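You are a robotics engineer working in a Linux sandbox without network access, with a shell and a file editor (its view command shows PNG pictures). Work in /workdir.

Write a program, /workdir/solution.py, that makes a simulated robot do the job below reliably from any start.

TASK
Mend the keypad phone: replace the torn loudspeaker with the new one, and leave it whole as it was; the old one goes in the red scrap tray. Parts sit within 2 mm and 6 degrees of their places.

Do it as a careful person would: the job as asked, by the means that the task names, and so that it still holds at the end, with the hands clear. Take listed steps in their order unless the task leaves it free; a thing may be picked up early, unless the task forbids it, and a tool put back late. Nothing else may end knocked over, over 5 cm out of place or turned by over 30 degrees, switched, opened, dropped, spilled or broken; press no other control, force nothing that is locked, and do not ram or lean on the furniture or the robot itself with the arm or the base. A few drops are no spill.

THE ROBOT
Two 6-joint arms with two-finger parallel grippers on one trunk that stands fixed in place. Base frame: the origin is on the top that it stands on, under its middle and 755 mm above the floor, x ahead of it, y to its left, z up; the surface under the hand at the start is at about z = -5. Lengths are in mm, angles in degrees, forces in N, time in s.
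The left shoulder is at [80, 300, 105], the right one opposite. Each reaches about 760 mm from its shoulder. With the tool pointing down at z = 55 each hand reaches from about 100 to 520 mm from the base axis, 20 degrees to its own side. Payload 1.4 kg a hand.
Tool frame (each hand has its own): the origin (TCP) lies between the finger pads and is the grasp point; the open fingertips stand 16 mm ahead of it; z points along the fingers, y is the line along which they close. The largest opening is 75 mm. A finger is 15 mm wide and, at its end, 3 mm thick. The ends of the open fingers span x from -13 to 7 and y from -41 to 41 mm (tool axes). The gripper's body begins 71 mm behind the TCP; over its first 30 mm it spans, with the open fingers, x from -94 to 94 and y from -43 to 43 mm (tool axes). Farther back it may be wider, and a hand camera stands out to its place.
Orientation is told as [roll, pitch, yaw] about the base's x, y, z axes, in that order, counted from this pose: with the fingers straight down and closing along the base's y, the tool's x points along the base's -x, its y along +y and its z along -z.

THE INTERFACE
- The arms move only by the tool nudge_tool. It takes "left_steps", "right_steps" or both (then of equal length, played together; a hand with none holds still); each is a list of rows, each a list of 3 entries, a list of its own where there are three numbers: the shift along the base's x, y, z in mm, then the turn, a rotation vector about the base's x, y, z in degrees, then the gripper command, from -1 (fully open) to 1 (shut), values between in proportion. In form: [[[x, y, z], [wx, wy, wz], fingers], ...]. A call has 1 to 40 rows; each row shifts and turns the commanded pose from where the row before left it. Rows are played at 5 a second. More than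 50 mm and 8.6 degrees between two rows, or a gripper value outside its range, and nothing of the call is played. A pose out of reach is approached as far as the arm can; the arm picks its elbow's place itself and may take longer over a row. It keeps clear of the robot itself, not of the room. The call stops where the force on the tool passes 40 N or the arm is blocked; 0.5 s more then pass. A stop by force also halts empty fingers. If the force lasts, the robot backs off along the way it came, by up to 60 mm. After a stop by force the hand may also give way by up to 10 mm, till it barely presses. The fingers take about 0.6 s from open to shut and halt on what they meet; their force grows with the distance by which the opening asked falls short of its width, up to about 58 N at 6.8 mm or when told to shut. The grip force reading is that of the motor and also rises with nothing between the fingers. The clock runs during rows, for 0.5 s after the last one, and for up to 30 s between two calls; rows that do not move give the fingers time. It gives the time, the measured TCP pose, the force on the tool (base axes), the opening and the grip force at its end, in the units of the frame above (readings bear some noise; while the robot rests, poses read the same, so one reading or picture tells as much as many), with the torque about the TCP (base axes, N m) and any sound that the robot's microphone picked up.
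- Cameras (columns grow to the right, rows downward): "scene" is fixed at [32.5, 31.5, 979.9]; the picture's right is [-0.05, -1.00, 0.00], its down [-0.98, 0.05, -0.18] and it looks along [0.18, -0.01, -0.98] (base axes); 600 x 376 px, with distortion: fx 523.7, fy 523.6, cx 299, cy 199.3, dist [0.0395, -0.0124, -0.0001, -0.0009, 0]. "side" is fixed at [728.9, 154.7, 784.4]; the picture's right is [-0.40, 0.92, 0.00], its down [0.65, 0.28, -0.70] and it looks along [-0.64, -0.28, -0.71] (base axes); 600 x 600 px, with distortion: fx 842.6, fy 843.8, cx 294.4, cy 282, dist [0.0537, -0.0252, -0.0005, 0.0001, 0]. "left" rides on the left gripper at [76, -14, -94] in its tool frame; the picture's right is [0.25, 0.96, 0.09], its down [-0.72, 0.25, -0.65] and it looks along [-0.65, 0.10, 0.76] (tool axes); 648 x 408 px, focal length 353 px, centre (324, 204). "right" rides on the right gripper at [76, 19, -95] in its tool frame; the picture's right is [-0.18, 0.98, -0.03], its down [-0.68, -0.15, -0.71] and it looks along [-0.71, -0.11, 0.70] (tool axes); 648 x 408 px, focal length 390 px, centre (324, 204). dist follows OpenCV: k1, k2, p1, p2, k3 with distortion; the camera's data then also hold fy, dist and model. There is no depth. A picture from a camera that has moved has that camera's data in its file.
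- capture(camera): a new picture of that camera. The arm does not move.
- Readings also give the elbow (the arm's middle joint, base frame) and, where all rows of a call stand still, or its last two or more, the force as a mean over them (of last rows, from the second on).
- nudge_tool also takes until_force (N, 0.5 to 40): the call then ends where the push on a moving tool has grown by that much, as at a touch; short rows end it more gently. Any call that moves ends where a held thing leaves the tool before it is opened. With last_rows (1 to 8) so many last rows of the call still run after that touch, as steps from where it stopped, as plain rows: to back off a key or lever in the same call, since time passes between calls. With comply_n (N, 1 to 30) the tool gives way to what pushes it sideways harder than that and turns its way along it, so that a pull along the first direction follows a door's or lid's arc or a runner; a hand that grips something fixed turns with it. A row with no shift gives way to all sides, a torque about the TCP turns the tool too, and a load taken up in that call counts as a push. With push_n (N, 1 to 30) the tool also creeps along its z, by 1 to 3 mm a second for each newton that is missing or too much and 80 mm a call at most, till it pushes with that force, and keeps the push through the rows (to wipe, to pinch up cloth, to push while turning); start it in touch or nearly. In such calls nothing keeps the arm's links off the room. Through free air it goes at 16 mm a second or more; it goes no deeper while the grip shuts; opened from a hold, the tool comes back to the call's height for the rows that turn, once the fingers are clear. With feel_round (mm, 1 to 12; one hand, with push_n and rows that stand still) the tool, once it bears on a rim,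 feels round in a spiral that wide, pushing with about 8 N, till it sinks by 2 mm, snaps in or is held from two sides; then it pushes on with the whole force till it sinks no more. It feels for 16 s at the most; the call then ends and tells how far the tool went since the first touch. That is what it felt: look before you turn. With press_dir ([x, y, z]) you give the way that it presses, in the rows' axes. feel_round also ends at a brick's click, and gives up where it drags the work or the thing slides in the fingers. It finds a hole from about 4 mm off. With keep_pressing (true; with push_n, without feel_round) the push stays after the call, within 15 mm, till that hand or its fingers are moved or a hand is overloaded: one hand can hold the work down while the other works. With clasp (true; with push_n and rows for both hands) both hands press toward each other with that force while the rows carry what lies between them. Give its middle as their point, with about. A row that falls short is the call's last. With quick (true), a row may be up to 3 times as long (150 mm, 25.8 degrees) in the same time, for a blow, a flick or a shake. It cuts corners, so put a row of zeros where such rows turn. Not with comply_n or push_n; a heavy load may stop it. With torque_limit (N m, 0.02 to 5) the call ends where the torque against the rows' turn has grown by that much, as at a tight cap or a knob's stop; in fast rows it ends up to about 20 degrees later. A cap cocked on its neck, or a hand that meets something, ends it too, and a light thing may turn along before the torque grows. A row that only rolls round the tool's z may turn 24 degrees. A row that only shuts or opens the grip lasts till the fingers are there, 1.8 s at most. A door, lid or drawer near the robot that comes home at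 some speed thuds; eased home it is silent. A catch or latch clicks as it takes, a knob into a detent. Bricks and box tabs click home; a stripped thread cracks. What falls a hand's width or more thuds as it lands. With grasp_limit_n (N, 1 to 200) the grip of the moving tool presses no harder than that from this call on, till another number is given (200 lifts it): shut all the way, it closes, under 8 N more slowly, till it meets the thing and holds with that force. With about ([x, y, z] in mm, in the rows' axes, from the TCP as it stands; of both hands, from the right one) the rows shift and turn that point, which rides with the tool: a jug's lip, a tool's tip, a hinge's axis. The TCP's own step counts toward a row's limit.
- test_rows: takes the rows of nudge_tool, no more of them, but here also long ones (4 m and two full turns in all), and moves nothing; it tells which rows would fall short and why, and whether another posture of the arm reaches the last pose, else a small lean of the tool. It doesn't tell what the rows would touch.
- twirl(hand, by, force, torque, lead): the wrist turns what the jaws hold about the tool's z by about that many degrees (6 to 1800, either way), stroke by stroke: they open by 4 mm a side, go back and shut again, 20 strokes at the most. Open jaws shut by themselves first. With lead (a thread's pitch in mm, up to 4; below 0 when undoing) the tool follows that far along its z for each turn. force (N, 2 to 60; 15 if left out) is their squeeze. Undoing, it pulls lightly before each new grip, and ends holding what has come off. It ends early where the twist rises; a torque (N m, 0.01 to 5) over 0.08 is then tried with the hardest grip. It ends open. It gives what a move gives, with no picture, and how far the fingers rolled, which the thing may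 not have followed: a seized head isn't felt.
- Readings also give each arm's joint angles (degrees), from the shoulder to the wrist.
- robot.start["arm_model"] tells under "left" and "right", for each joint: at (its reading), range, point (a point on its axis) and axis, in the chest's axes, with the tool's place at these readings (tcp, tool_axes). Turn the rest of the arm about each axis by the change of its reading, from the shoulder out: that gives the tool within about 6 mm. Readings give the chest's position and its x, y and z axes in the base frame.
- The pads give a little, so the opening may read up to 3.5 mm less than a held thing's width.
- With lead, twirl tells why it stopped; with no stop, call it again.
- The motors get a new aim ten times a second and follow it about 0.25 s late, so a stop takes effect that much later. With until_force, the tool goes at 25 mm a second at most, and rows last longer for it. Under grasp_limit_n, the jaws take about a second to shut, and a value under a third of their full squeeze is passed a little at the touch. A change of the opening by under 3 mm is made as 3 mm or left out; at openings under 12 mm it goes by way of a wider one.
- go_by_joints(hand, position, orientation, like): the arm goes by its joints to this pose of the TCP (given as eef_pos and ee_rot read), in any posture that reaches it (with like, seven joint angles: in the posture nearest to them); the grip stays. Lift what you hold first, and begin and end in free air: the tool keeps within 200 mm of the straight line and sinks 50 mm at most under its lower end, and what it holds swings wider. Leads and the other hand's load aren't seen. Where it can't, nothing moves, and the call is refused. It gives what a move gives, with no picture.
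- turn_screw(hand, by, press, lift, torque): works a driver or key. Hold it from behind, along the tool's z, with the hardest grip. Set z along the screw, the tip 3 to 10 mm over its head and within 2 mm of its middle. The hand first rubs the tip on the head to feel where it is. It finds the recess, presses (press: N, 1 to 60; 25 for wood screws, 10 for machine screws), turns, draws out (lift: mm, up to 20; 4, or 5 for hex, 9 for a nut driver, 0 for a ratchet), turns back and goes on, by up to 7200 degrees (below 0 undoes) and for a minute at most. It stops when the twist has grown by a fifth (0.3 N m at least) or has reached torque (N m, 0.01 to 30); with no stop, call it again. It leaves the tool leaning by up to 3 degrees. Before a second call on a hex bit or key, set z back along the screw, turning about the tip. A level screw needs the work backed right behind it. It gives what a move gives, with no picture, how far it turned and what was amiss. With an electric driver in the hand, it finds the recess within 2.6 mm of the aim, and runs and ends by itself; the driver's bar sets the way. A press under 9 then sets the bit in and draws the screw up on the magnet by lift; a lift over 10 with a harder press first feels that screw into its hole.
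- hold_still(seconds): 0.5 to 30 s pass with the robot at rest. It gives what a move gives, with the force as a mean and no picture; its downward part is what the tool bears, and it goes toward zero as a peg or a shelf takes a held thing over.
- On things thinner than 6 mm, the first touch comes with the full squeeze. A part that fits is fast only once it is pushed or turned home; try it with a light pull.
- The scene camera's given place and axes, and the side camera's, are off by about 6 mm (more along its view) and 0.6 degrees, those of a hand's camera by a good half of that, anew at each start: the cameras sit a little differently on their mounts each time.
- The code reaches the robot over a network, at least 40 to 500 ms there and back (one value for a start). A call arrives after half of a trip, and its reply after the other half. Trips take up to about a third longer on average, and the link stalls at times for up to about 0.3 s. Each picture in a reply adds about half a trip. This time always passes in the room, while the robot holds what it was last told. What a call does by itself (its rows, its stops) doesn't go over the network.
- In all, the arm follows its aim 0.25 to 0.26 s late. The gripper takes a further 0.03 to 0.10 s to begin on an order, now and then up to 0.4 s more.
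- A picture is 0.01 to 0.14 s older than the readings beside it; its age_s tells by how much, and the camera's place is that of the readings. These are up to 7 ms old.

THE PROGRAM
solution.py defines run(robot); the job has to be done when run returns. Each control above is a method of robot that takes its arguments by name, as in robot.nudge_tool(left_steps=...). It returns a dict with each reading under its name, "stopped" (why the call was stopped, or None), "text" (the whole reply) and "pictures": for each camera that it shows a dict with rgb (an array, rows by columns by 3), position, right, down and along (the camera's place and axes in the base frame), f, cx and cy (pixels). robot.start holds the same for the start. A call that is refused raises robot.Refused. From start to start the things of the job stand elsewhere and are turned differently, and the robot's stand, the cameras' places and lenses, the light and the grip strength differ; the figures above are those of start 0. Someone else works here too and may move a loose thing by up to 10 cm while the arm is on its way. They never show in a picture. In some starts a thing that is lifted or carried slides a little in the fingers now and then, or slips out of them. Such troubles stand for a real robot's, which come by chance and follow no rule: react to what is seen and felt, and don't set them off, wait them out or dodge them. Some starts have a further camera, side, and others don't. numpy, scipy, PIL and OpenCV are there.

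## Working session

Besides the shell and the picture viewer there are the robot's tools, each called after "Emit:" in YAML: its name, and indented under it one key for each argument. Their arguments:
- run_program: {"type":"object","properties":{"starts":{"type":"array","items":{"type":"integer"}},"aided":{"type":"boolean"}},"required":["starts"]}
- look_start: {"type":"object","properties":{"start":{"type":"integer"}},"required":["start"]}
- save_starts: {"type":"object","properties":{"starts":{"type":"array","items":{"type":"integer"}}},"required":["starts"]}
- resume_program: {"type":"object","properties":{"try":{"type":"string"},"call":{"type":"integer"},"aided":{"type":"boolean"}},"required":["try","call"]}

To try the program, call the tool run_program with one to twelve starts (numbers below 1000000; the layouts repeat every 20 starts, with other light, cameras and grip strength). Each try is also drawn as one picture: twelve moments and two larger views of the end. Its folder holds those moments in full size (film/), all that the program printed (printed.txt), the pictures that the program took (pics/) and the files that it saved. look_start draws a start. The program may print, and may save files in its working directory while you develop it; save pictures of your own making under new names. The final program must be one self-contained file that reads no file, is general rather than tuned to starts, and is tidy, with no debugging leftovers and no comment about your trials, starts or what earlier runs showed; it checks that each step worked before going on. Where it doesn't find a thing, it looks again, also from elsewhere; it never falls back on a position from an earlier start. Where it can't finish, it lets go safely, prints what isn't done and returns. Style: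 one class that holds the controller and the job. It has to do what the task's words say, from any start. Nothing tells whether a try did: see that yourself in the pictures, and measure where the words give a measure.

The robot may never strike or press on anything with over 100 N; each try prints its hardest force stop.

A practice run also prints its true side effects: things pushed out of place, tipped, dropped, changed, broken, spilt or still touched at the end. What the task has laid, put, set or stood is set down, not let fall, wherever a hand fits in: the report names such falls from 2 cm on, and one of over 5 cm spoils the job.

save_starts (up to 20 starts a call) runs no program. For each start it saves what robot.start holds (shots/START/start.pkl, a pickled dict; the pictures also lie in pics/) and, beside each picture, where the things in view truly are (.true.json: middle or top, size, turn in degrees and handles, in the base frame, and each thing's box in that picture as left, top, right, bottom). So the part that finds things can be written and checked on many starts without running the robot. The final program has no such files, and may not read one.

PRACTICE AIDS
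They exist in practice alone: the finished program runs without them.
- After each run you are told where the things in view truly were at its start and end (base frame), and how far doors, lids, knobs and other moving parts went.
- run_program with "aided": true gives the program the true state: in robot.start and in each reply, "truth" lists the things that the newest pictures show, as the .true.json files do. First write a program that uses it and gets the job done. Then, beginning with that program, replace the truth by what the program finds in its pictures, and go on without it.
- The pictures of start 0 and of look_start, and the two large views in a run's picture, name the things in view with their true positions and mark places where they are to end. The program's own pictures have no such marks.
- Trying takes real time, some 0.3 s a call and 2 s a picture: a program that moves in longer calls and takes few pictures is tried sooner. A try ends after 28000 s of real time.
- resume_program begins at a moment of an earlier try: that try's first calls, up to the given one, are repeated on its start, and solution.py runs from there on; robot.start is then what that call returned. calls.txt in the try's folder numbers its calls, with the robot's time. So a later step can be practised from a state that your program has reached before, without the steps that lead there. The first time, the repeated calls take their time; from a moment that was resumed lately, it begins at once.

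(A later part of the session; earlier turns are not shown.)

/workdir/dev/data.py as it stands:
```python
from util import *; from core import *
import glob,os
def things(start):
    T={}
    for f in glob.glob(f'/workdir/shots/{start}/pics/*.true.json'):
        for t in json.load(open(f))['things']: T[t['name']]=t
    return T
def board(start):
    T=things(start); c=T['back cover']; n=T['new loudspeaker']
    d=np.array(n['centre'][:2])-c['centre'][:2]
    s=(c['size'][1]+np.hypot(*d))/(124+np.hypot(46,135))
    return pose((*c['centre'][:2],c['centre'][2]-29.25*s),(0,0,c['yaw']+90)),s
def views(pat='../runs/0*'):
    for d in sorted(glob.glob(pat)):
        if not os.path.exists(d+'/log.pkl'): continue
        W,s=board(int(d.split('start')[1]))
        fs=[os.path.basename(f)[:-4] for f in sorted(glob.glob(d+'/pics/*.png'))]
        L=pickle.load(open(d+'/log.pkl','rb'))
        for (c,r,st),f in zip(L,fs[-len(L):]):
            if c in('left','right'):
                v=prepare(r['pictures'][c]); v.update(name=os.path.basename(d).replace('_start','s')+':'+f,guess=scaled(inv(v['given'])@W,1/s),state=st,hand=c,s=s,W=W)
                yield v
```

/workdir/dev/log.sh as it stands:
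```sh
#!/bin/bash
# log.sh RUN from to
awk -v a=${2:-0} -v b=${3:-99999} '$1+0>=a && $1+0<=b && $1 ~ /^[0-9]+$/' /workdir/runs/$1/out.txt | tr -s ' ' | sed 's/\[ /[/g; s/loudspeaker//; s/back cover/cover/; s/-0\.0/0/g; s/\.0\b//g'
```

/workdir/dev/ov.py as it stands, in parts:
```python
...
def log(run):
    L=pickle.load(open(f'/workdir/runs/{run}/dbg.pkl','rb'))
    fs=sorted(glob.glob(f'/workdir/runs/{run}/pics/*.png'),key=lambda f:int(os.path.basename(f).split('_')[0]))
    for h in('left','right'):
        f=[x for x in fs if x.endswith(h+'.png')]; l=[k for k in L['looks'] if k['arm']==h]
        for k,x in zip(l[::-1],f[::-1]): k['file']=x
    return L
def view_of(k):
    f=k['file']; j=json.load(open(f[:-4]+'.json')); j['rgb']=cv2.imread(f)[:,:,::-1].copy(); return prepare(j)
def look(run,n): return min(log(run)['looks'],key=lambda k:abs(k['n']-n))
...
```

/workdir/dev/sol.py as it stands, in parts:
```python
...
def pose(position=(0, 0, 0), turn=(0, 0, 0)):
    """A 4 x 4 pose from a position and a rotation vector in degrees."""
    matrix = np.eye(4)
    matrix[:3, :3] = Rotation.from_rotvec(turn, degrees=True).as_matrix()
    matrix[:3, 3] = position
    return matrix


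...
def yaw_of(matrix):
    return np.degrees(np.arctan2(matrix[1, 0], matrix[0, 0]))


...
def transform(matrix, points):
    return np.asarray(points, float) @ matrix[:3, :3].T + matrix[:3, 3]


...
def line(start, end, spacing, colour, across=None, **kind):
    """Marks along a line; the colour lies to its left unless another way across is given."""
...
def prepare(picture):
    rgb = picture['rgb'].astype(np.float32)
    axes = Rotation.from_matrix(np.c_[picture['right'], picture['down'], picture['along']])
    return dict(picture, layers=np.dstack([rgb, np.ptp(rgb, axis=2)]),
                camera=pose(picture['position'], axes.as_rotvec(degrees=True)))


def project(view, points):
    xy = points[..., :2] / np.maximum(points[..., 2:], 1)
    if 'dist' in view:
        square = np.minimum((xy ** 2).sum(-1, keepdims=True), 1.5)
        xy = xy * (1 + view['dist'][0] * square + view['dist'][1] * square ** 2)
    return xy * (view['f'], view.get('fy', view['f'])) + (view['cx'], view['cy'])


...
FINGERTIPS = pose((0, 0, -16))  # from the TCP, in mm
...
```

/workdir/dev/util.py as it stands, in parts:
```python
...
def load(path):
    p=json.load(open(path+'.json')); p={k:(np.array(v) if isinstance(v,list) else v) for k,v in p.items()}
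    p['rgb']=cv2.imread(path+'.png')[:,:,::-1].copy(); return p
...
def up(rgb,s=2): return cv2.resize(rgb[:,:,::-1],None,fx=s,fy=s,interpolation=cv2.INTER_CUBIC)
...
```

Emit:
run_program:
  starts: [0,1,2,3,4,5]
  aided: true

```text
start 0: the program ran to its end; ended at 577 s after 604 calls; force stops 0; side effects: none; picture: runs/024_start0/film.png
truly, at the start (base frame, mm): new loudspeaker middle [205.0, -163.0, 11.0], turned -94.0 degrees; phone body middle [257.0, -40.0, 21.0], turned -94.0 degrees; back cover middle [257.0, -40.0, 28.0], turned -94.0 degrees; red scrap tray top [301.0, -170.0, 5.0], turned -94.0 degrees; parcel scale tare button middle [475.0, -275.0, 14.0], slid to -0.0 (shut 0.0, open 2.0); bare phone case middle [332.0, 355.0, 1.0], turned -90.0 degrees; empty yellow-topped sleeve middle [316.0, 244.0, -4.0]; sponge middle [256.0, -308.0, 11.0]; scrap tray middle [301.0, -170.0, 12.0], turned -94.0 degrees; sealer time dial middle [421.0, 482.0, 29.0], turned to -45.0 degrees (shut -45.0, open 45.0); parcel scale middle [575.0, -295.0, 4.0], turned -134.0 degrees; bare phone case middle [308.0, 465.0, 1.0], turned -96.0 degrees; curing lamp start key middle [518.0, -89.0, 58.0], slid to -0.0 (shut 0.0, open 2.0); sealer arm middle [579.0, 470.0, 147.0], turned to -20.0 degrees (shut -20.0, open 0.0); heat sealer middle [583.0, 382.0, 52.0], turned -94.0 degrees; print key middle [563.0, 93.0, 78.0], slid to -0.0 (shut 0.0, open 2.0)
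truly, at the end (base frame, mm): new loudspeaker middle [279.0, -42.0, 26.0], turned -94.0 degrees; phone battery middle [232.0, -39.0, 27.0], turned -94.0 degrees; phone body middle [257.0, -41.0, 21.0], turned -94.0 degrees; speaker shield middle [286.0, -43.0, 28.0], turned -94.0 degrees; back cover middle [280.0, 7.0, 17.0], turned -94.0 degrees; torn loudspeaker middle [304.0, -172.0, 8.0], turned -94.0 degrees; red scrap tray top [301.0, -171.0, 5.0], turned -94.0 degrees; parcel scale tare button middle [475.0, -275.0, 14.0], slid to -0.0 (shut 0.0, open 2.0); bare phone case middle [332.0, 355.0, 1.0], turned -90.0 degrees; empty yellow-topped sleeve middle [316.0, 244.0, -4.0]; sponge middle [256.0, -308.0, 11.0]; scrap tray middle [301.0, -171.0, 12.0], turned -94.0 degrees; parcel scale middle [575.0, -295.0, 4.0], turned -134.0 degrees; bare phone case middle [308.0, 465.0, 1.0], turned -96.0 degrees; sealer arm middle [579.0, 470.0, 147.0], turned to -20.0 degrees (shut -20.0, open 0.0); curing lamp start key middle [518.0, -89.0, 58.0], slid to -0.0 (shut 0.0, open 2.0)
truly, parts that move: parcel scale tare button slides from 0 (shut) to 2 (open) mm: -0 at the start, -0 to -0 on the way, -0 at the end; sealer time dial turns from -45 (shut) to 45 (open) degrees: -45 at the start, -45 to -45 on the way, -45 at the end; curing lamp start key slides from 0 (shut) to 2 (open) mm: -0 at the start, -0 to -0 on the way, -0 at the end; sealer arm turns from -20 (shut) to 0 (open) degrees: -20 at the start, -20 to -20 on the way, -20 at the end; print key slides from 0 (shut) to 2 (open) mm: -0 at the start, -0 to -0 on the way, -0 at the end; label printer lid turns from 0 (shut) to 105 (open) degrees: -0 at the start, -0 to -0 on the way, -0 at the end; curing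 lamp drawer slides from 0 (shut) to 175 (open) mm: 0 at the start, 0 to 0 on the way, 0 at the end
Trying again: the right arm was stopped.
Trying again: the right arm was stopped.
Giving up: the back cover does not go to its place.
Not done: put back the back cover 
calls 604 looks 92 sim 577.5 real 717 clicks 1

start 1: the program ran to its end; ended at 465 s after 237 calls; force stops 0; side effects: none; picture: runs/024_start1/film.png
truly, at the start (base frame, mm): new loudspeaker middle [231.0, -162.0, 13.0], turned -87.0 degrees; phone body middle [267.0, -34.0, 22.0], turned -87.0 degrees; back cover middle [267.0, -34.0, 30.0], turned -87.0 degrees; red scrap tray top [327.0, -157.0, 6.0], turned -87.0 degrees; sponge middle [299.0, -281.0, 13.0]; empty yellow-topped sleeve middle [293.0, 274.0, -2.0]; scrap tray middle [327.0, -157.0, 13.0], turned -87.0 degrees; parcel scale tare button middle [544.0, -226.0, 15.0], slid to -0.0 (shut 0.0, open 2.0); bare phone case middle [276.0, 395.0, 2.0], turned -86.0 degrees; print key middle [556.0, 153.0, 79.0], slid to -0.0 (shut 0.0, open 2.0); label printer middle [574.0, 182.0, 37.0], turned -87.0 degrees; sealer time dial middle [369.0, 523.0, 30.0], turned to -45.0 degrees (shut -45.0, open 45.0); label printer lid middle [623.0, 184.0, 83.0], turned to -0.0 degrees (shut 0.0, open 105.0); bare phone case middle [251.0, 490.0, 2.0], turned -88.0 degrees; sealer arm middle [526.0, 530.0, 148.0], turned to -20.0 degrees (shut -20.0, open 0.0); heat sealer middle [541.0, 443.0, 54.0], turned -87.0 degrees
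truly, at the end (base frame, mm): new loudspeaker middle [231.0, -162.0, 13.0], turned -87.0 degrees; phone battery middle [242.0, -36.0, 28.0], turned -87.0 degrees; phone body middle [267.0, -34.0, 22.0], turned -87.0 degrees; speaker shield middle [280.0, 22.0, 16.0], turned 93.0 degrees; back cover middle [318.0, 58.0, 9.0], turned -87.0 degrees; torn loudspeaker middle [288.0, -33.0, 28.0], turned -87.0 degrees; red scrap tray top [327.0, -157.0, 6.0], turned -87.0 degrees; sponge middle [299.0, -281.0, 13.0]; empty yellow-topped sleeve middle [293.0, 274.0, -2.0]; scrap tray middle [327.0, -157.0, 13.0], turned -87.0 degrees; parcel scale tare button middle [544.0, -226.0, 15.0], slid to -0.0 (shut 0.0, open 2.0); bare phone case middle [276.0, 395.0, 2.0], turned -86.0 degrees; print key middle [556.0, 153.0, 79.0], slid to -0.0 (shut 0.0, open 2.0); label printer middle [574.0, 182.0, 37.0], turned -87.0 degrees; sealer time dial middle [369.0, 523.0, 30.0], turned to -45.0 degrees (shut -45.0, open 45.0); label printer lid middle [623.0, 184.0, 83.0], turned to -0.0 degrees (shut 0.0, open 105.0)
truly, parts that move: parcel scale tare button slides from 0 (shut) to 2 (open) mm: -0 at the start, -0 to -0 on the way, -0 at the end; print key slides from 0 (shut) to 2 (open) mm: -0 at the start, -0 to -0 on the way, -0 at the end; sealer time dial turns from -45 (shut) to 45 (open) degrees: -45 at the start, -45 to -45 on the way, -45 at the end; label printer lid turns from 0 (shut) to 105 (open) degrees: -0 at the start, -0 to -0 on the way, -0 at the end; sealer arm turns from -20 (shut) to 0 (open) degrees: -20 at the start, -20 to -20 on the way, -20 at the end; curing lamp start key slides from 0 (shut) to 2 (open) mm: -0 at the start, -0 to -0 on the way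, -0 at the end; curing lamp drawer slides from 0 (shut) to 175 (open) mm: 0 at the start, 0 to 0 on the way, 0 at the end
Trying again: the shield is not to be seen.
Trying again: the shield is not to be seen.
Giving up: the shield does not go to its place.
Not done: take off the shield; scrap the torn loudspeaker; put in the new loudspeaker; put back the shield; pu 
calls 237 looks 61 sim 464.4 real 569 clicks 0

start 2: the program ran to its end; ended at 704 s after 527 calls; force stops 0; side effects: none; picture: runs/024_start2/film.png
truly, at the start (base frame, mm): new loudspeaker middle [211.0, -200.0, 11.0], turned -86.0 degrees; phone body middle [250.0, -50.0, 22.0], turned -86.0 degrees; back cover middle [250.0, -50.0, 31.0], turned -86.0 degrees; red scrap tray top [322.0, -191.0, 3.0], turned -86.0 degrees; sponge middle [294.0, -315.0, 8.0]; scrap tray middle [322.0, -191.0, 10.0], turned -86.0 degrees; empty yellow-topped sleeve middle [272.0, 240.0, -6.0]; parcel scale tare button middle [547.0, -274.0, 11.0], slid to -0.0 (shut 0.0, open 2.0); bare phone case middle [237.0, 348.0, -2.0], turned -86.0 degrees; sealer time dial middle [341.0, 491.0, 26.0], turned to -45.0 degrees (shut -45.0, open 45.0); print key middle [539.0, 127.0, 75.0], slid to -0.0 (shut 0.0, open 2.0); sealer arm middle [498.0, 503.0, 144.0], turned to -20.0 degrees (shut -20.0, open 0.0); label printer middle [556.0, 156.0, 33.0], turned -86.0 degrees; heat sealer middle [515.0, 416.0, 50.0], turned -86.0 degrees; label printer lid middle [604.0, 160.0, 78.0], turned to -0.0 degrees (shut 0.0, open 105.0); bare phone case middle [231.0, 458.0, -2.0], turned -88.0 degrees
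truly, at the end (base frame, mm): new loudspeaker middle [233.0, -104.0, 2.0], turned -86.0 degrees; phone battery middle [220.0, -51.0, 29.0], turned -86.0 degrees; phone body middle [249.0, -50.0, 22.0], turned -86.0 degrees; speaker shield middle [200.0, 42.0, 4.0], turned -86.0 degrees; back cover middle [307.0, 58.0, 6.0], turned -86.0 degrees; torn loudspeaker middle [321.0, -191.0, 6.0], turned -55.0 degrees; red scrap tray top [322.0, -191.0, 3.0], turned -86.0 degrees; sponge middle [294.0, -315.0, 8.0]; scrap tray middle [322.0, -191.0, 10.0], turned -86.0 degrees; empty yellow-topped sleeve middle [272.0, 240.0, -6.0]; parcel scale tare button middle [547.0, -274.0, 11.0], slid to -0.0 (shut 0.0, open 2.0); bare phone case middle [237.0, 348.0, -2.0], turned -86.0 degrees; sealer time dial middle [341.0, 491.0, 26.0], turned to -45.0 degrees (shut -45.0, open 45.0); print key middle [539.0, 127.0, 75.0], slid to -0.0 (shut 0.0, open 2.0); sealer arm middle [498.0, 503.0, 144.0], turned to -20.0 degrees (shut -20.0, open 0.0); label printer middle [556.0, 156.0, 33.0], turned -86.0 degrees
truly, parts that move: parcel scale tare button slides from 0 (shut) to 2 (open) mm: -0 at the start, -0 to -0 on the way, -0 at the end; sealer time dial turns from -45 (shut) to 45 (open) degrees: -45 at the start, -45 to -45 on the way, -45 at the end; print key slides from 0 (shut) to 2 (open) mm: -0 at the start, -0 to -0 on the way, -0 at the end; sealer arm turns from -20 (shut) to 0 (open) degrees: -20 at the start, -20 to -20 on the way, -20 at the end; label printer lid turns from 0 (shut) to 105 (open) degrees: -0 at the start, -0 to -0 on the way, -0 at the end; curing lamp start key slides from 0 (shut) to 2 (open) mm: -0 at the start, -0 to -0 on the way, -0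 at the end; curing lamp drawer slides from 0 (shut) to 175 (open) mm: 0 at the start, 0 to 0 on the way, 0 at the end
Trying again: the new loudspeaker gives no good grip.
Trying again: the new loudspeaker slipped from the fingers.
Giving up: the new loudspeaker does not go to its place.
Not done: put in the new loudspeaker; put back the shield; put back the back cover 
calls 527 looks 75 sim 704.0 real 810 clicks 0

start 3: the program ran to its end; ended at 346 s after 283 calls; force stops 0; side effects: none; picture: runs/024_start3/film.png
truly, at the start (base frame, mm): new loudspeaker middle [219.0, -122.0, 8.0], turned -83.0 degrees; phone body middle [246.0, 11.0, 17.0], turned -83.0 degrees; back cover middle [246.0, 11.0, 25.0], turned -83.0 degrees; red scrap tray top [316.0, -110.0, 1.0], turned -83.0 degrees; print key middle [522.0, 225.0, 74.0], slid to -0.0 (shut 0.0, open 2.0); sponge middle [298.0, -228.0, 7.0]; label printer middle [538.0, 255.0, 32.0], turned -83.0 degrees; empty yellow-topped sleeve middle [251.0, 326.0, -7.0]; label printer lid middle [586.0, 261.0, 77.0], turned to -0.0 degrees (shut 0.0, open 105.0); label roll middle [586.0, 261.0, 38.0], turned -83.0 degrees; parcel scale tare button middle [548.0, -192.0, 10.0], slid to -0.0 (shut 0.0, open 2.0); scrap tray middle [316.0, -110.0, 8.0], turned -83.0 degrees; curing lamp drawer middle [538.0, 73.0, 4.0], slid to 0.0 (shut 0.0, open 175.0); curing lamp start key middle [513.0, 38.0, 54.0], slid to -0.0 (shut 0.0, open 2.0); curing lamp middle [573.0, 78.0, 22.0], turned -83.0 degrees; label printer cord middle [673.0, 307.0, 7.0]
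truly, at the end (base frame, mm): new loudspeaker middle [219.0, -122.0, 8.0], turned -83.0 degrees; phone battery middle [221.0, 7.0, 24.0], turned -83.0 degrees; phone body middle [246.0, 11.0, 17.0], turned -83.0 degrees; speaker shield middle [198.0, 89.0, 1.0], turned -83.0 degrees; back cover middle [293.0, 105.0, 4.0], turned -83.0 degrees; torn loudspeaker middle [268.0, -43.0, 0.0], turned -47.0 degrees; red scrap tray top [316.0, -110.0, 1.0], turned -83.0 degrees; print key middle [522.0, 225.0, 74.0], slid to -0.0 (shut 0.0, open 2.0); sponge middle [298.0, -228.0, 7.0]; label printer middle [538.0, 255.0, 32.0], turned -83.0 degrees; empty yellow-topped sleeve middle [251.0, 326.0, -7.0]; label printer lid middle [586.0, 261.0, 77.0], turned to -0.0 degrees (shut 0.0, open 105.0); parcel scale tare button middle [548.0, -192.0, 10.0], slid to -0.0 (shut 0.0, open 2.0); scrap tray middle [316.0, -110.0, 8.0], turned -83.0 degrees; curing lamp drawer middle [538.0, 73.0, 4.0], slid to 0.0 (shut 0.0, open 175.0); curing lamp start key middle [513.0, 38.0, 54.0], slid to -0.0 (shut 0.0, open 2.0)
truly, parts that move: print key slides from 0 (shut) to 2 (open) mm: -0 at the start, -0 to -0 on the way, -0 at the end; label printer lid turns from 0 (shut) to 105 (open) degrees: -0 at the start, -0 to -0 on the way, -0 at the end; parcel scale tare button slides from 0 (shut) to 2 (open) mm: -0 at the start, -0 to -0 on the way, -0 at the end; curing lamp drawer slides from 0 (shut) to 175 (open) mm: 0 at the start, 0 to 0 on the way, 0 at the end; curing lamp start key slides from 0 (shut) to 2 (open) mm: -0 at the start, -0 to -0 on the way, -0 at the end
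Trying again: the torn loudspeaker is not to be seen.
Trying again: the torn loudspeaker is not to be seen.
Giving up: the torn loudspeaker does not go to its place.
Not done: scrap the torn loudspeaker; put in the new loudspeaker; put back the shield; put back the back cover 
calls 283 looks 73 sim 345.6 real 402 clicks 0

start 4: the program ran to its end; ended at 277 s after 167 calls; force stops 0; side effects: none; picture: runs/024_start4/film.png
truly, at the start (base frame, mm): new loudspeaker middle [225.0, -93.0, 15.0], turned -82.0 degrees; phone body middle [251.0, 50.0, 25.0], turned -82.0 degrees; back cover middle [251.0, 50.0, 34.0], turned -82.0 degrees; red scrap tray top [328.0, -78.0, 8.0], turned -82.0 degrees; print key middle [518.0, 233.0, 80.0], slid to -0.0 (shut 0.0, open 2.0); sponge middle [293.0, -219.0, 13.0]; parcel scale tare button middle [531.0, -264.0, 16.0], slid to -0.0 (shut 0.0, open 2.0); label printer middle [533.0, 263.0, 38.0], turned -83.0 degrees; label printer lid middle [582.0, 269.0, 83.0], turned to -0.0 degrees (shut 0.0, open 105.0); empty yellow-topped sleeve middle [246.0, 334.0, -1.0]; label roll middle [582.0, 269.0, 44.0], turned -83.0 degrees; parcel scale middle [598.0, -187.0, 6.0], turned -74.0 degrees; scrap tray middle [328.0, -78.0, 15.0], turned -82.0 degrees; bare phone case middle [201.0, 445.0, 3.0], turned -74.0 degrees; curing lamp drawer middle [533.0, 82.0, 11.0], slid to 0.0 (shut 0.0, open 175.0); curing lamp start key middle [508.0, 47.0, 60.0], slid to -0.0 (shut 0.0, open 2.0)
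truly, at the end (base frame, mm): new loudspeaker middle [225.0, -93.0, 15.0], turned -82.0 degrees; phone battery middle [224.0, 46.0, 32.0], turned -82.0 degrees; phone body middle [251.0, 50.0, 25.0], turned -82.0 degrees; speaker shield middle [282.0, 54.0, 33.0], turned -82.0 degrees; back cover middle [246.0, 133.0, 11.0], turned 98.0 degrees; red scrap tray top [328.0, -78.0, 8.0], turned -82.0 degrees; print key middle [518.0, 233.0, 80.0], slid to -0.0 (shut 0.0, open 2.0); sponge middle [293.0, -219.0, 13.0]; parcel scale tare button middle [531.0, -264.0, 16.0], slid to -0.0 (shut 0.0, open 2.0); label printer middle [533.0, 263.0, 38.0], turned -83.0 degrees; label printer lid middle [582.0, 269.0, 83.0], turned to -0.0 degrees (shut 0.0, open 105.0); empty yellow-topped sleeve middle [246.0, 334.0, -1.0]; label roll middle [582.0, 269.0, 44.0], turned -83.0 degrees; scrap tray middle [328.0, -78.0, 15.0], turned -82.0 degrees; parcel scale middle [598.0, -187.0, 6.0], turned -74.0 degrees; bare phone case middle [201.0, 445.0, 3.0], turned -74.0 degrees
truly, parts that move: print key slides from 0 (shut) to 2 (open) mm: -0 at the start, -0 to -0 on the way, -0 at the end; parcel scale tare button slides from 0 (shut) to 2 (open) mm: -0 at the start, -0 to -0 on the way, -0 at the end; label printer lid turns from 0 (shut) to 105 (open) degrees: -0 at the start, -0 to -0 on the way, -0 at the end; curing lamp drawer slides from 0 (shut) to 175 (open) mm: 0 at the start, 0 to 0 on the way, 0 at the end; curing lamp start key slides from 0 (shut) to 2 (open) mm: -0 at the start, -0 to -0 on the way, -0 at the end
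Trying again: the back cover has moved.
Trying again: the back cover has moved.
Giving up: the back cover does not go to its place.
Not done: take off the back cover; take off the shield; scrap the torn loudspeaker; put in the new loudspeaker 
calls 167 looks 33 sim 276.9 real 334 clicks 0

start 5: the program ran to its end; ended at 982 s after 990 calls; force stops 0; side effects: none; picture: runs/024_start5/film.png
truly, at the start (base frame, mm): new loudspeaker middle [197.0, -198.0, 9.0], turned -96.0 degrees; phone body middle [257.0, -70.0, 20.0], turned -96.0 degrees; back cover middle [257.0, -70.0, 27.0], turned -96.0 degrees; red scrap tray top [299.0, -209.0, 2.0], turned -96.0 degrees; bare phone case middle [318.0, 339.0, -2.0], turned -92.0 degrees; empty yellow-topped sleeve middle [328.0, 212.0, -6.0]; parcel scale tare button middle [495.0, -369.0, 11.0], slid to -0.0 (shut 0.0, open 2.0); scrap tray middle [299.0, -209.0, 9.0], turned -96.0 degrees; sealer time dial middle [442.0, 446.0, 26.0], turned to -45.0 degrees (shut -45.0, open 45.0); sponge middle [249.0, -337.0, 8.0]; bare phone case middle [296.0, 441.0, -2.0], turned -96.0 degrees; curing lamp start key middle [518.0, -127.0, 55.0], slid to -0.0 (shut 0.0, open 2.0); parcel scale middle [589.0, -328.0, 1.0], turned -99.0 degrees; sealer arm middle [598.0, 429.0, 144.0], turned to -20.0 degrees (shut -20.0, open 0.0); heat sealer middle [599.0, 341.0, 50.0], turned -96.0 degrees; bare phone case middle [338.0, 528.0, -2.0], turned -93.0 degrees
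truly, at the end (base frame, mm): new loudspeaker middle [197.0, -198.0, 9.0], turned -96.0 degrees; phone battery middle [230.0, -67.0, 26.0], turned -96.0 degrees; phone body middle [257.0, -70.0, 20.0], turned -96.0 degrees; speaker shield middle [284.0, -38.0, 20.0], turned 90.0 degrees; back cover middle [324.0, 12.0, 5.0], turned -96.0 degrees; torn loudspeaker middle [278.0, -129.0, 1.0], turned 66.0 degrees; red scrap tray top [299.0, -210.0, 2.0], turned -96.0 degrees; parcel scale tare button middle [495.0, -369.0, 11.0], slid to -0.0 (shut 0.0, open 2.0); bare phone case middle [318.0, 339.0, -2.0], turned -92.0 degrees; empty yellow-topped sleeve middle [328.0, 212.0, -6.0]; scrap tray middle [299.0, -210.0, 9.0], turned -96.0 degrees; sponge middle [249.0, -337.0, 8.0]; sealer time dial middle [442.0, 446.0, 26.0], turned to -45.0 degrees (shut -45.0, open 45.0); bare phone case middle [296.0, 441.0, -2.0], turned -96.0 degrees; parcel scale middle [589.0, -328.0, 1.0], turned -99.0 degrees; curing lamp start key middle [518.0, -127.0, 55.0], slid to -0.0 (shut 0.0, open 2.0)
truly, parts that move: parcel scale tare button slides from 0 (shut) to 2 (open) mm: -0 at the start, -0 to -0 on the way, -0 at the end; sealer time dial turns from -45 (shut) to 45 (open) degrees: -45 at the start, -45 to -45 on the way, -45 at the end; curing lamp start key slides from 0 (shut) to 2 (open) mm: -0 at the start, -0 to -0 on the way, -0 at the end; sealer arm turns from -20 (shut) to 0 (open) degrees: -20 at the start, -20 to -20 on the way, -20 at the end; print key slides from 0 (shut) to 2 (open) mm: -0 at the start, -0 to -0 on the way, -0 at the end; curing lamp drawer slides from 0 (shut) to 175 (open) mm: 0 at the start, 0 to 0 on the way, 0 at the end; label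 printer lid turns from 0 (shut) to 105 (open) degrees: -0 at the start, -0 to -0 on the way, -0 at the end
Trying again: the shield is not to be seen.
Trying again: the shield is not to be seen.
Giving up: the shield does not go to its place.
Not done: take off the shield; scrap the torn loudspeaker; put in the new loudspeaker; put back the shield; pu 
calls 990 looks 61 sim 982.2 real 974 clicks 0
```

```bash
cd /workdir/dev; cat > dr.py <<'E'
"""drops of a batch: where the part landed, and the troubles after"""
from ov import *
import data,re,itertools
NM={'back cover':'back cover','shield':'speaker shield','torn loudspeaker':'torn loudspeaker','new loudspeaker':'new loudspeaker'}
for run in [os.path.basename(x) for x in sorted(glob.glob(f'/workdir/runs/{sys.argv[1]}*'))]:
    W,s=data.board(int(run[9:])%20); L=log(run); print(run); out=[]
    for l in open(f'/workdir/runs/{run}/out.txt'):
        m=re.match(r'\s*(\d+)\s+DROP (.*) \[(.*)\]',l)
        if m:
            ks=[k for k in L['looks'] if k['n']>int(m[1])]; t=ks[0]['truth'].get(NM[m[2]]) if ks else None
            out.append(f"\n  {m[1]} {m[2][:4]} y={float(m[3].split()[1]):.0f} -> "+(f"{(transform(inv(W),t['centre'])/s).round()} tilt {t['tilt']} yaw {t['yaw']-yaw_of(W)+90:.0f}" if t else '?'))
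        elif l.startswith(('Trying','Giving','The ph')): out.append('|'+' '.join(l.split()[-3:]))
    print(*[f'{k}x{len(g)}' if len(g:=list(g))>1 else k for k,g in ((k,list(g)) for k,g in itertools.groupby(out))] if 0 else [k+(f'x{n}' if n>1 else '') for k,n in ((k,len(list(g))) for k,g in itertools.groupby(out))])
E
sed -i 's/print(\*\[f.{k}x{len(g)}.*if 0 else \[/print(*[/' dr.py; python dr.py 024
```

```text
024_start0

  63 back y=8 -> [ 3. 33. 23.] tilt 41 yaw -4 |arm was stopped. 
  345 back y=69 -> [41. 68.  7.] tilt 0 yaw 0 |arm was stopped. 
  372 back y=58 -> [35. 61.  7.] tilt 0 yaw -5 |arm was stopped. |no good grip. |from the fingers. 
  552 back y=50 -> [23. 52. 19.] tilt 27 yaw -4 |arm was stopped.x4 |to its place.
024_start1

  108 shie y=7 -> [25.  6. 35.] tilt 4 yaw 0 |arm was stopped. 
  137 shie y=17 -> [17. 59. 14.] tilt 151 yaw 180 |arm was stopped. |to be seen.x6 |to its place.
024_start2

  151 torn y=-6 -> [17. -7. 29.] tilt 13 yaw -44 |arm was stopped. 
  174 torn y=-16 -> [ 13. -59.   2.] tilt 0 yaw 30 |arm was stopped. 
  233 new  y=-121 -> [ -38. -119.    7.] tilt 24 yaw 2 |arm was stopped. 
  270 new  y=-69 -> [-13. -71.   2.] tilt 0 yaw -1 |arm was stopped. 
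  295 new  y=-45 -> [ -2. -48.   2.] tilt 0 yaw -1 |arm was stopped. |from the fingers.x3 |no good grip. |from the fingers. |to its place.
024_start3

  168 torn y=-23 -> [ 16. -59.   3.] tilt 180 yaw 36 |arm was stopped. |to be seen.x7 |to its place.
024_start4

  69 back y=27 -> [ 6. 46. 26.] tilt 90 yaw 180 |arm was stopped. |cover has moved.x2 |reach that far.x2 |cover has moved.x3 |to its place.
024_start5

  130 shie y=37 -> [28. 41. 17.] tilt 38 yaw 0 |arm was stopped. |from the fingers. |to be seen.x6 |to its place.
```

```bash
cd /workdir; bash dev/log.sh 024_start0 378 425 | cut -c1-150 | head -14; echo ...; bash dev/log.sh 024_start0 556 580 | cut -c1-230 | head -12; echo; bash dev/log.sh 024_start2 300 345 | cut -c1-170 | head -14; echo; bash dev/log.sh 024_start5 134 230 | cut -c1-170 | head -14; cd dev; RAW=1 python ov.py 024_start 0:380,0:558,1:142,2:300,3:173,4:75,5:136,4:160,2:320 0.9 3
```

```text
 379 look r hits 126 hand [24.7 52.8 77.6 -0.2 -0.2 0] dbias [1.2 1 -0.5 0.1 -0.4 -0.4] gap 74.9
 379 see cover 0.30 None 
 379 see cover 0.89 [34.2 62 15.9 -0.1 0.6 -4.5] inhand [9.3 9.4 -61.7 0 0.7 -4.5]
 379 > pick cover t=375.4
 384 look r hits 98 hand [34.3 62.3 23.4 0.2 -0.2 -4.4] dbias [0.1 -0.6 0.6 -0.1 0 0.1] gap 60.8
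 384 see cover 0.93 [34.6 62.2 15 0.1 0.4 -4.5] inhand [0.2 -0.1 -8.4 -0.1 0.6 -0.1]
 404 look r hits 75 hand [31.6 59.9 8.9 -0.9 0.7 -4.4] dbias [0.3 1.6 0.4 0.3 -0.2 0.1] gap 49.9
 404 see cover 0.91 [34.4 60.1 14.6 0.2 0.3 -4.5] inhand [2.7 0.3 5.8 1.1 -0.4 -0.1]
 422 look r hits 83 hand [31.2 61.3 8.4 -0.3 0 -4.2] dbias [-2.4 0.1 0.2 -0.1 0.3 0.2] gap 49.9
 422 see cover 0.93 [34.7 61.5 14.6 0.1 0.2 -4.6] inhand [3.4 0.4 6.2 0.4 0.3 -0.4]
...
 556 > find cover t=530.1
 559 look r hits 135 hand [16.2 43.6 83.2 0.3 -0.1 0] dbias [1.1 -0.3 1.1 0.1 -0.1 -0.4] gap 74.9
 559 see cover 0.25 None 
 559 see cover 0.86 [22.7 55.9 24.4 -27.3 1 -4] inhand [6.5 11.9 -58.9 -27.6 1 -3.9]
 559 > pick cover t=531.9
 564 look r hits 70 hand [24.3 59.7 29.6 -14.4 -6.4 -5.7] dbias [-0.3 1.7 -0.8 0.6 -0.6 0] gap 61.6
 564 see cover 0.93 [22.1 56.2 25.2 -27.2 1.1 -4.1] inhand [-2.4 -2.5 -4.9 -13 6.5 3.1]

 300 > find new  t=400.9
 302 look r hits 224 hand [-1.7 -40.5 70 0 -0.1 0.2] dbias [0.6 -0.3 -0.9 0 -0.1 -0.1] gap 74.9
 302 see new  0.07 None 
 302 see new  1.00 [-2.5 -47.5 6.2 0.1 0 -0.1] inhand [-1 -7 -63.8 0.1 0.1 -0.3]
 302 > pick new  t=402.3
 307 look r hits 86 hand [-3 -45.3 13.4 0.1 -0.4 80.6] dbias [-0.8 1.9 2 0.2 -0.2 0.3] gap 39
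 307 see new  1.00 [-2.6 -47.3 6.5 -0.2 0 80] inhand [-1.9 -0.7 -6.9 0 0.5 -0.6]
 325 look r hits 79 hand [-3.2 -48.7 6.5 -0.6 0.3 79.8] dbias [0 -0.2 0.8 0 0 0.1] gap 0
 325 > let_go new  t=435.1
 329 > find new  t=441.6
 331 look r hits 199 hand [-8.1 -47.7 47.8 -0.5 0.2 0.5] dbias [-0.6 -0.9 -2.7 -0.3 0.3 0.1] gap 74.9
 331 see new  1.00 [-1.8 -47.6 6.5 0.1 0.3 80.1] inhand [6.5 0.5 -41.3 0.4 -0.2 79.6]
 331 > pick new  t=445.8
 336 look r hits 97 hand [0.1 -47.3 13.5 0.1 -0.5 79.8] dbias [1.2 0.8 1.6 0.4 -0.3 -0.3] gap 39

 136 > find shield t=138.8
 138 look r hits 209 hand [16.5 43.8 73.4 0.2 0.2 -0.1] dbias [-0.2 0.5 -0.6 0 0 0] gap 75.1
 138 see shield 0.22 None 
 138 see shield 0.95 [27.6 44.6 22 -37.2 0.5 0.5] inhand [11.3 0.7 -51.4 -37.4 0.3 0.5]
 138 > pick shield t=139.9
 142 look r hits 158 hand [30.5 48.1 26.8 -22.1 -9.4 -3.1] dbias [1.7 -0.2 -0.5 0.2 -0.4 -0.3] gap 55.1
 142 see shield 0.90 [28.6 44.3 20.6 -37.8 0.1 0.1] inhand [-2.9 -1.4 -6.8 -15.7 7.9 6.1]
 174 look r hits 137 hand [22.8 28.8 19 -28.7 -6.6 0.7] dbias [0.1 0.9 1.6 0 -0.2 0.3] gap 22.7
 174 > let_go shield t=175.9
 175 !! None ['right hand out of reach, approached as far as the arm can: row 1 (row 1: joint 4 at its end (1 is at the shoulder); short by 6 mm and 3 degrees)'] F [2.2, 
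 191 > find shield t=191
```

View /workdir/view/a.png

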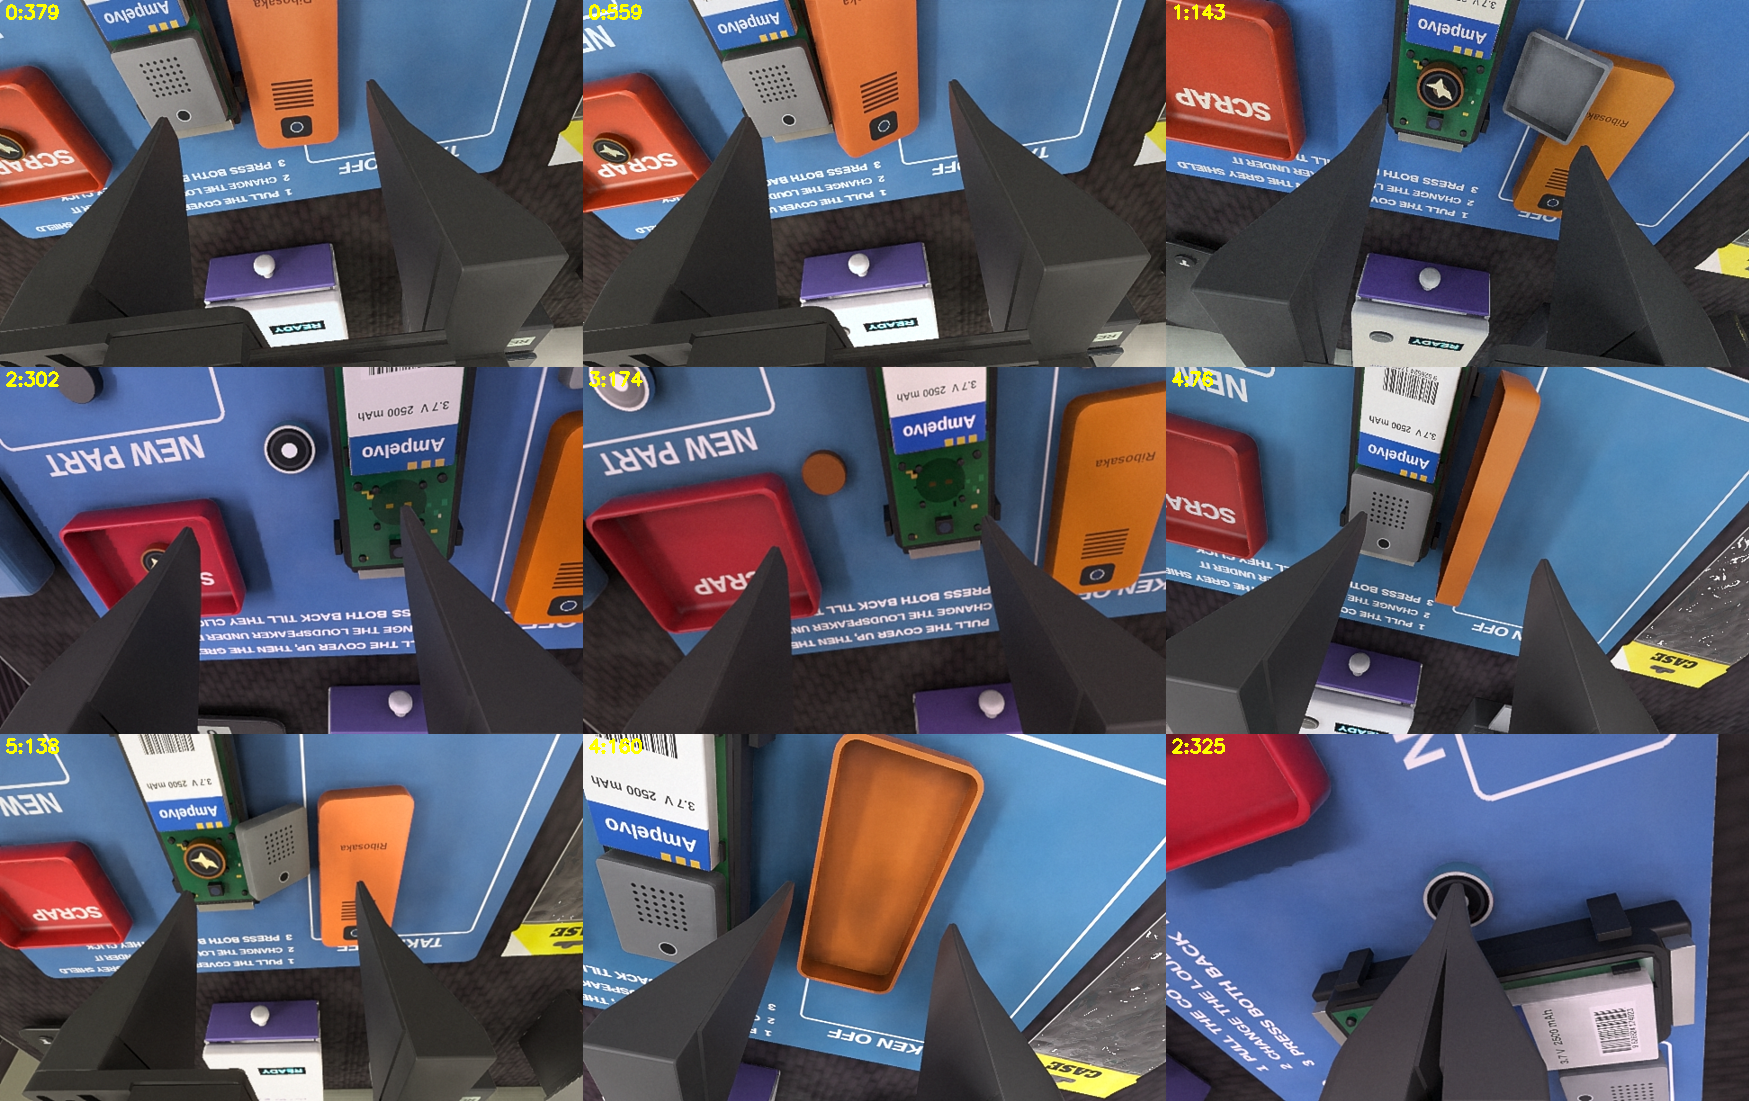

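```bash
cd /workdir
cd dev; python - <<'E'
from ov import *
k=look('024_start2',325); v=view_of(k); C=inv(k['seen'])
def bp(v,C,u,axis,val):
    d=C[:3,:3]@np.array([(u[0]-v['cx'])/v['f'],(u[1]-v['cy'])/v['f'],1]); return (C[:3,3]+d*(val-C[axis,3])/d[axis]).round(1)
def box(im,v,seen,lo,hi,s,col):
    P=np.array(list(product(*zip(lo,hi)))); U=project(v,transform(seen,P))*s
    for i in range(8):
        for j in range(i):
            if (P[i]!=P[j]).sum()==1: cv2.line(im,tuple(U[i].astype(int)),tuple(U[j].astype(int)),col,1,cv2.LINE_AA)
im=up(v['rgb'],1.5)
box(im,v,k['seen'],(-62,-27,15),(62,27,23),1.5,(0,255,0)); box(im,v,k['seen'],(38,-34,0),(48,-28,19),1.5,(0,255,255)); box(im,v,k['seen'],(-48,-34,0),(-38,-28,19),1.5,(0,255,255))
st=pickle.load(open('/workdir/shots/0/start.pkl','rb')); ims=[im]
import json
for run,f in [('020_start106','film')]:
    print(sorted(os.listdir(f'/workdir/runs/{run}/film')))
# gripper in scene pictures at the start
for s_,cam in [(6,'side'),(0,'side'),(3,'side'),(2,'side')]:
    st=pickle.load(open(f'/workdir/shots/{s_}/start.pkl','rb'))
    if cam not in st['pictures']: continue
    w=prepare(st['pictures'][cam])
    for h in ('right',):
        T=pose(st[h+'_eef_pos'],Rotation.from_euler('xyz',st[h+'_ee_rot'],degrees=True).as_rotvec(degrees=True))@FINGERTIPS
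        S=inv(w['camera'])@T; im=up(w['rgb'],3)
        box(im,w,S,(-45,-43,87),(45,43,117),3,(0,255,0)); box(im,w,S,(-6,-38,0),(23,38,20),3,(0,255,255)); box(im,w,S,(-94,0,95),(-60,40,130),3,(0,0,255))
        c=(project(w,transform(S,(0,0,70)))*3).astype(int)+306; ims.append(np.pad(im,((306,306),(306,306),(0,0)))[c[1]-306:c[1]+306,max(c[0]-306,0):max(c[0]-306,0)+612])
    break
cv2.imwrite('../view/a.png',np.hstack(ims))
k=look('024_start2',302); v=view_of(k); C=inv(k['hand'])@inv(k['seen']); C[:3,3]*=k['scale']
for u in [(201,195),(205,260),(205,360)]: print(bp(v,C,np.array(u)/.9,1,-37.5))
E
```

```text
['00_0s.png', '01_14s.png', '02_39s.png', '03_57s.png', '04_75s.png', '05_101s.png', '06_121s.png', '07_160s.png', '08_201s.png', '09_242s.png', '10_311s.png', '11_362s.png']
[  8.5 -37.5   3.4]
[ 27.2 -37.5  19.8]
[ 50.1 -37.5  47.2]
```

View /workdir/view/a.png

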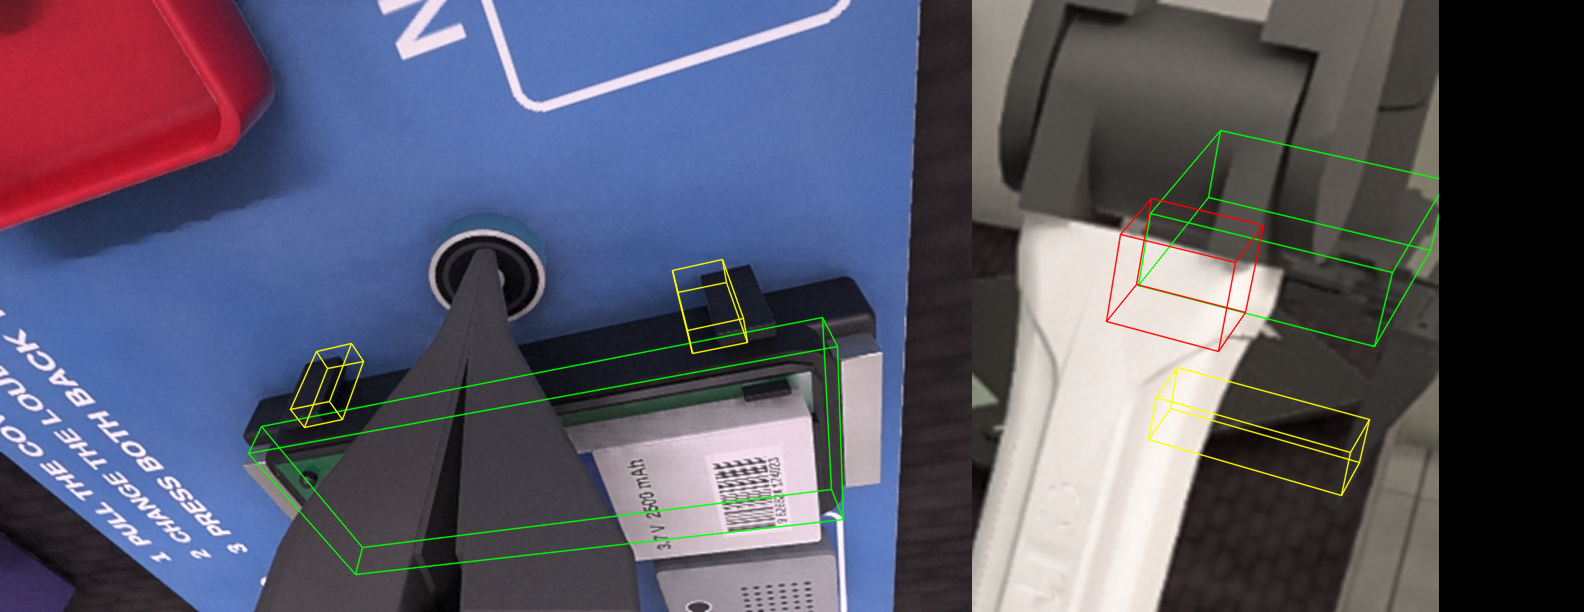

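```bash
cd /workdir/dev; python - <<'E'
import cv2,glob,numpy as np
from util import up
ims=[]
for f in ['../runs/020_start106/film/11_362s.png',sorted(glob.glob('../runs/024_start2/film/*'))[8],sorted(glob.glob('../runs/024_start4/film/*'))[6]]:
    im=cv2.imread(f); print(im.shape); ims.append(cv2.resize(im,None,fx=420/im.shape[0],fy=420/im.shape[0],interpolation=cv2.INTER_CUBIC))
im=np.hstack(ims); cv2.imwrite('../view/a.png',(255*(im/255)**.7).astype(np.uint8))
E
```

```text
(400, 640, 3)
(400, 640, 3)
(400, 640, 3)
```

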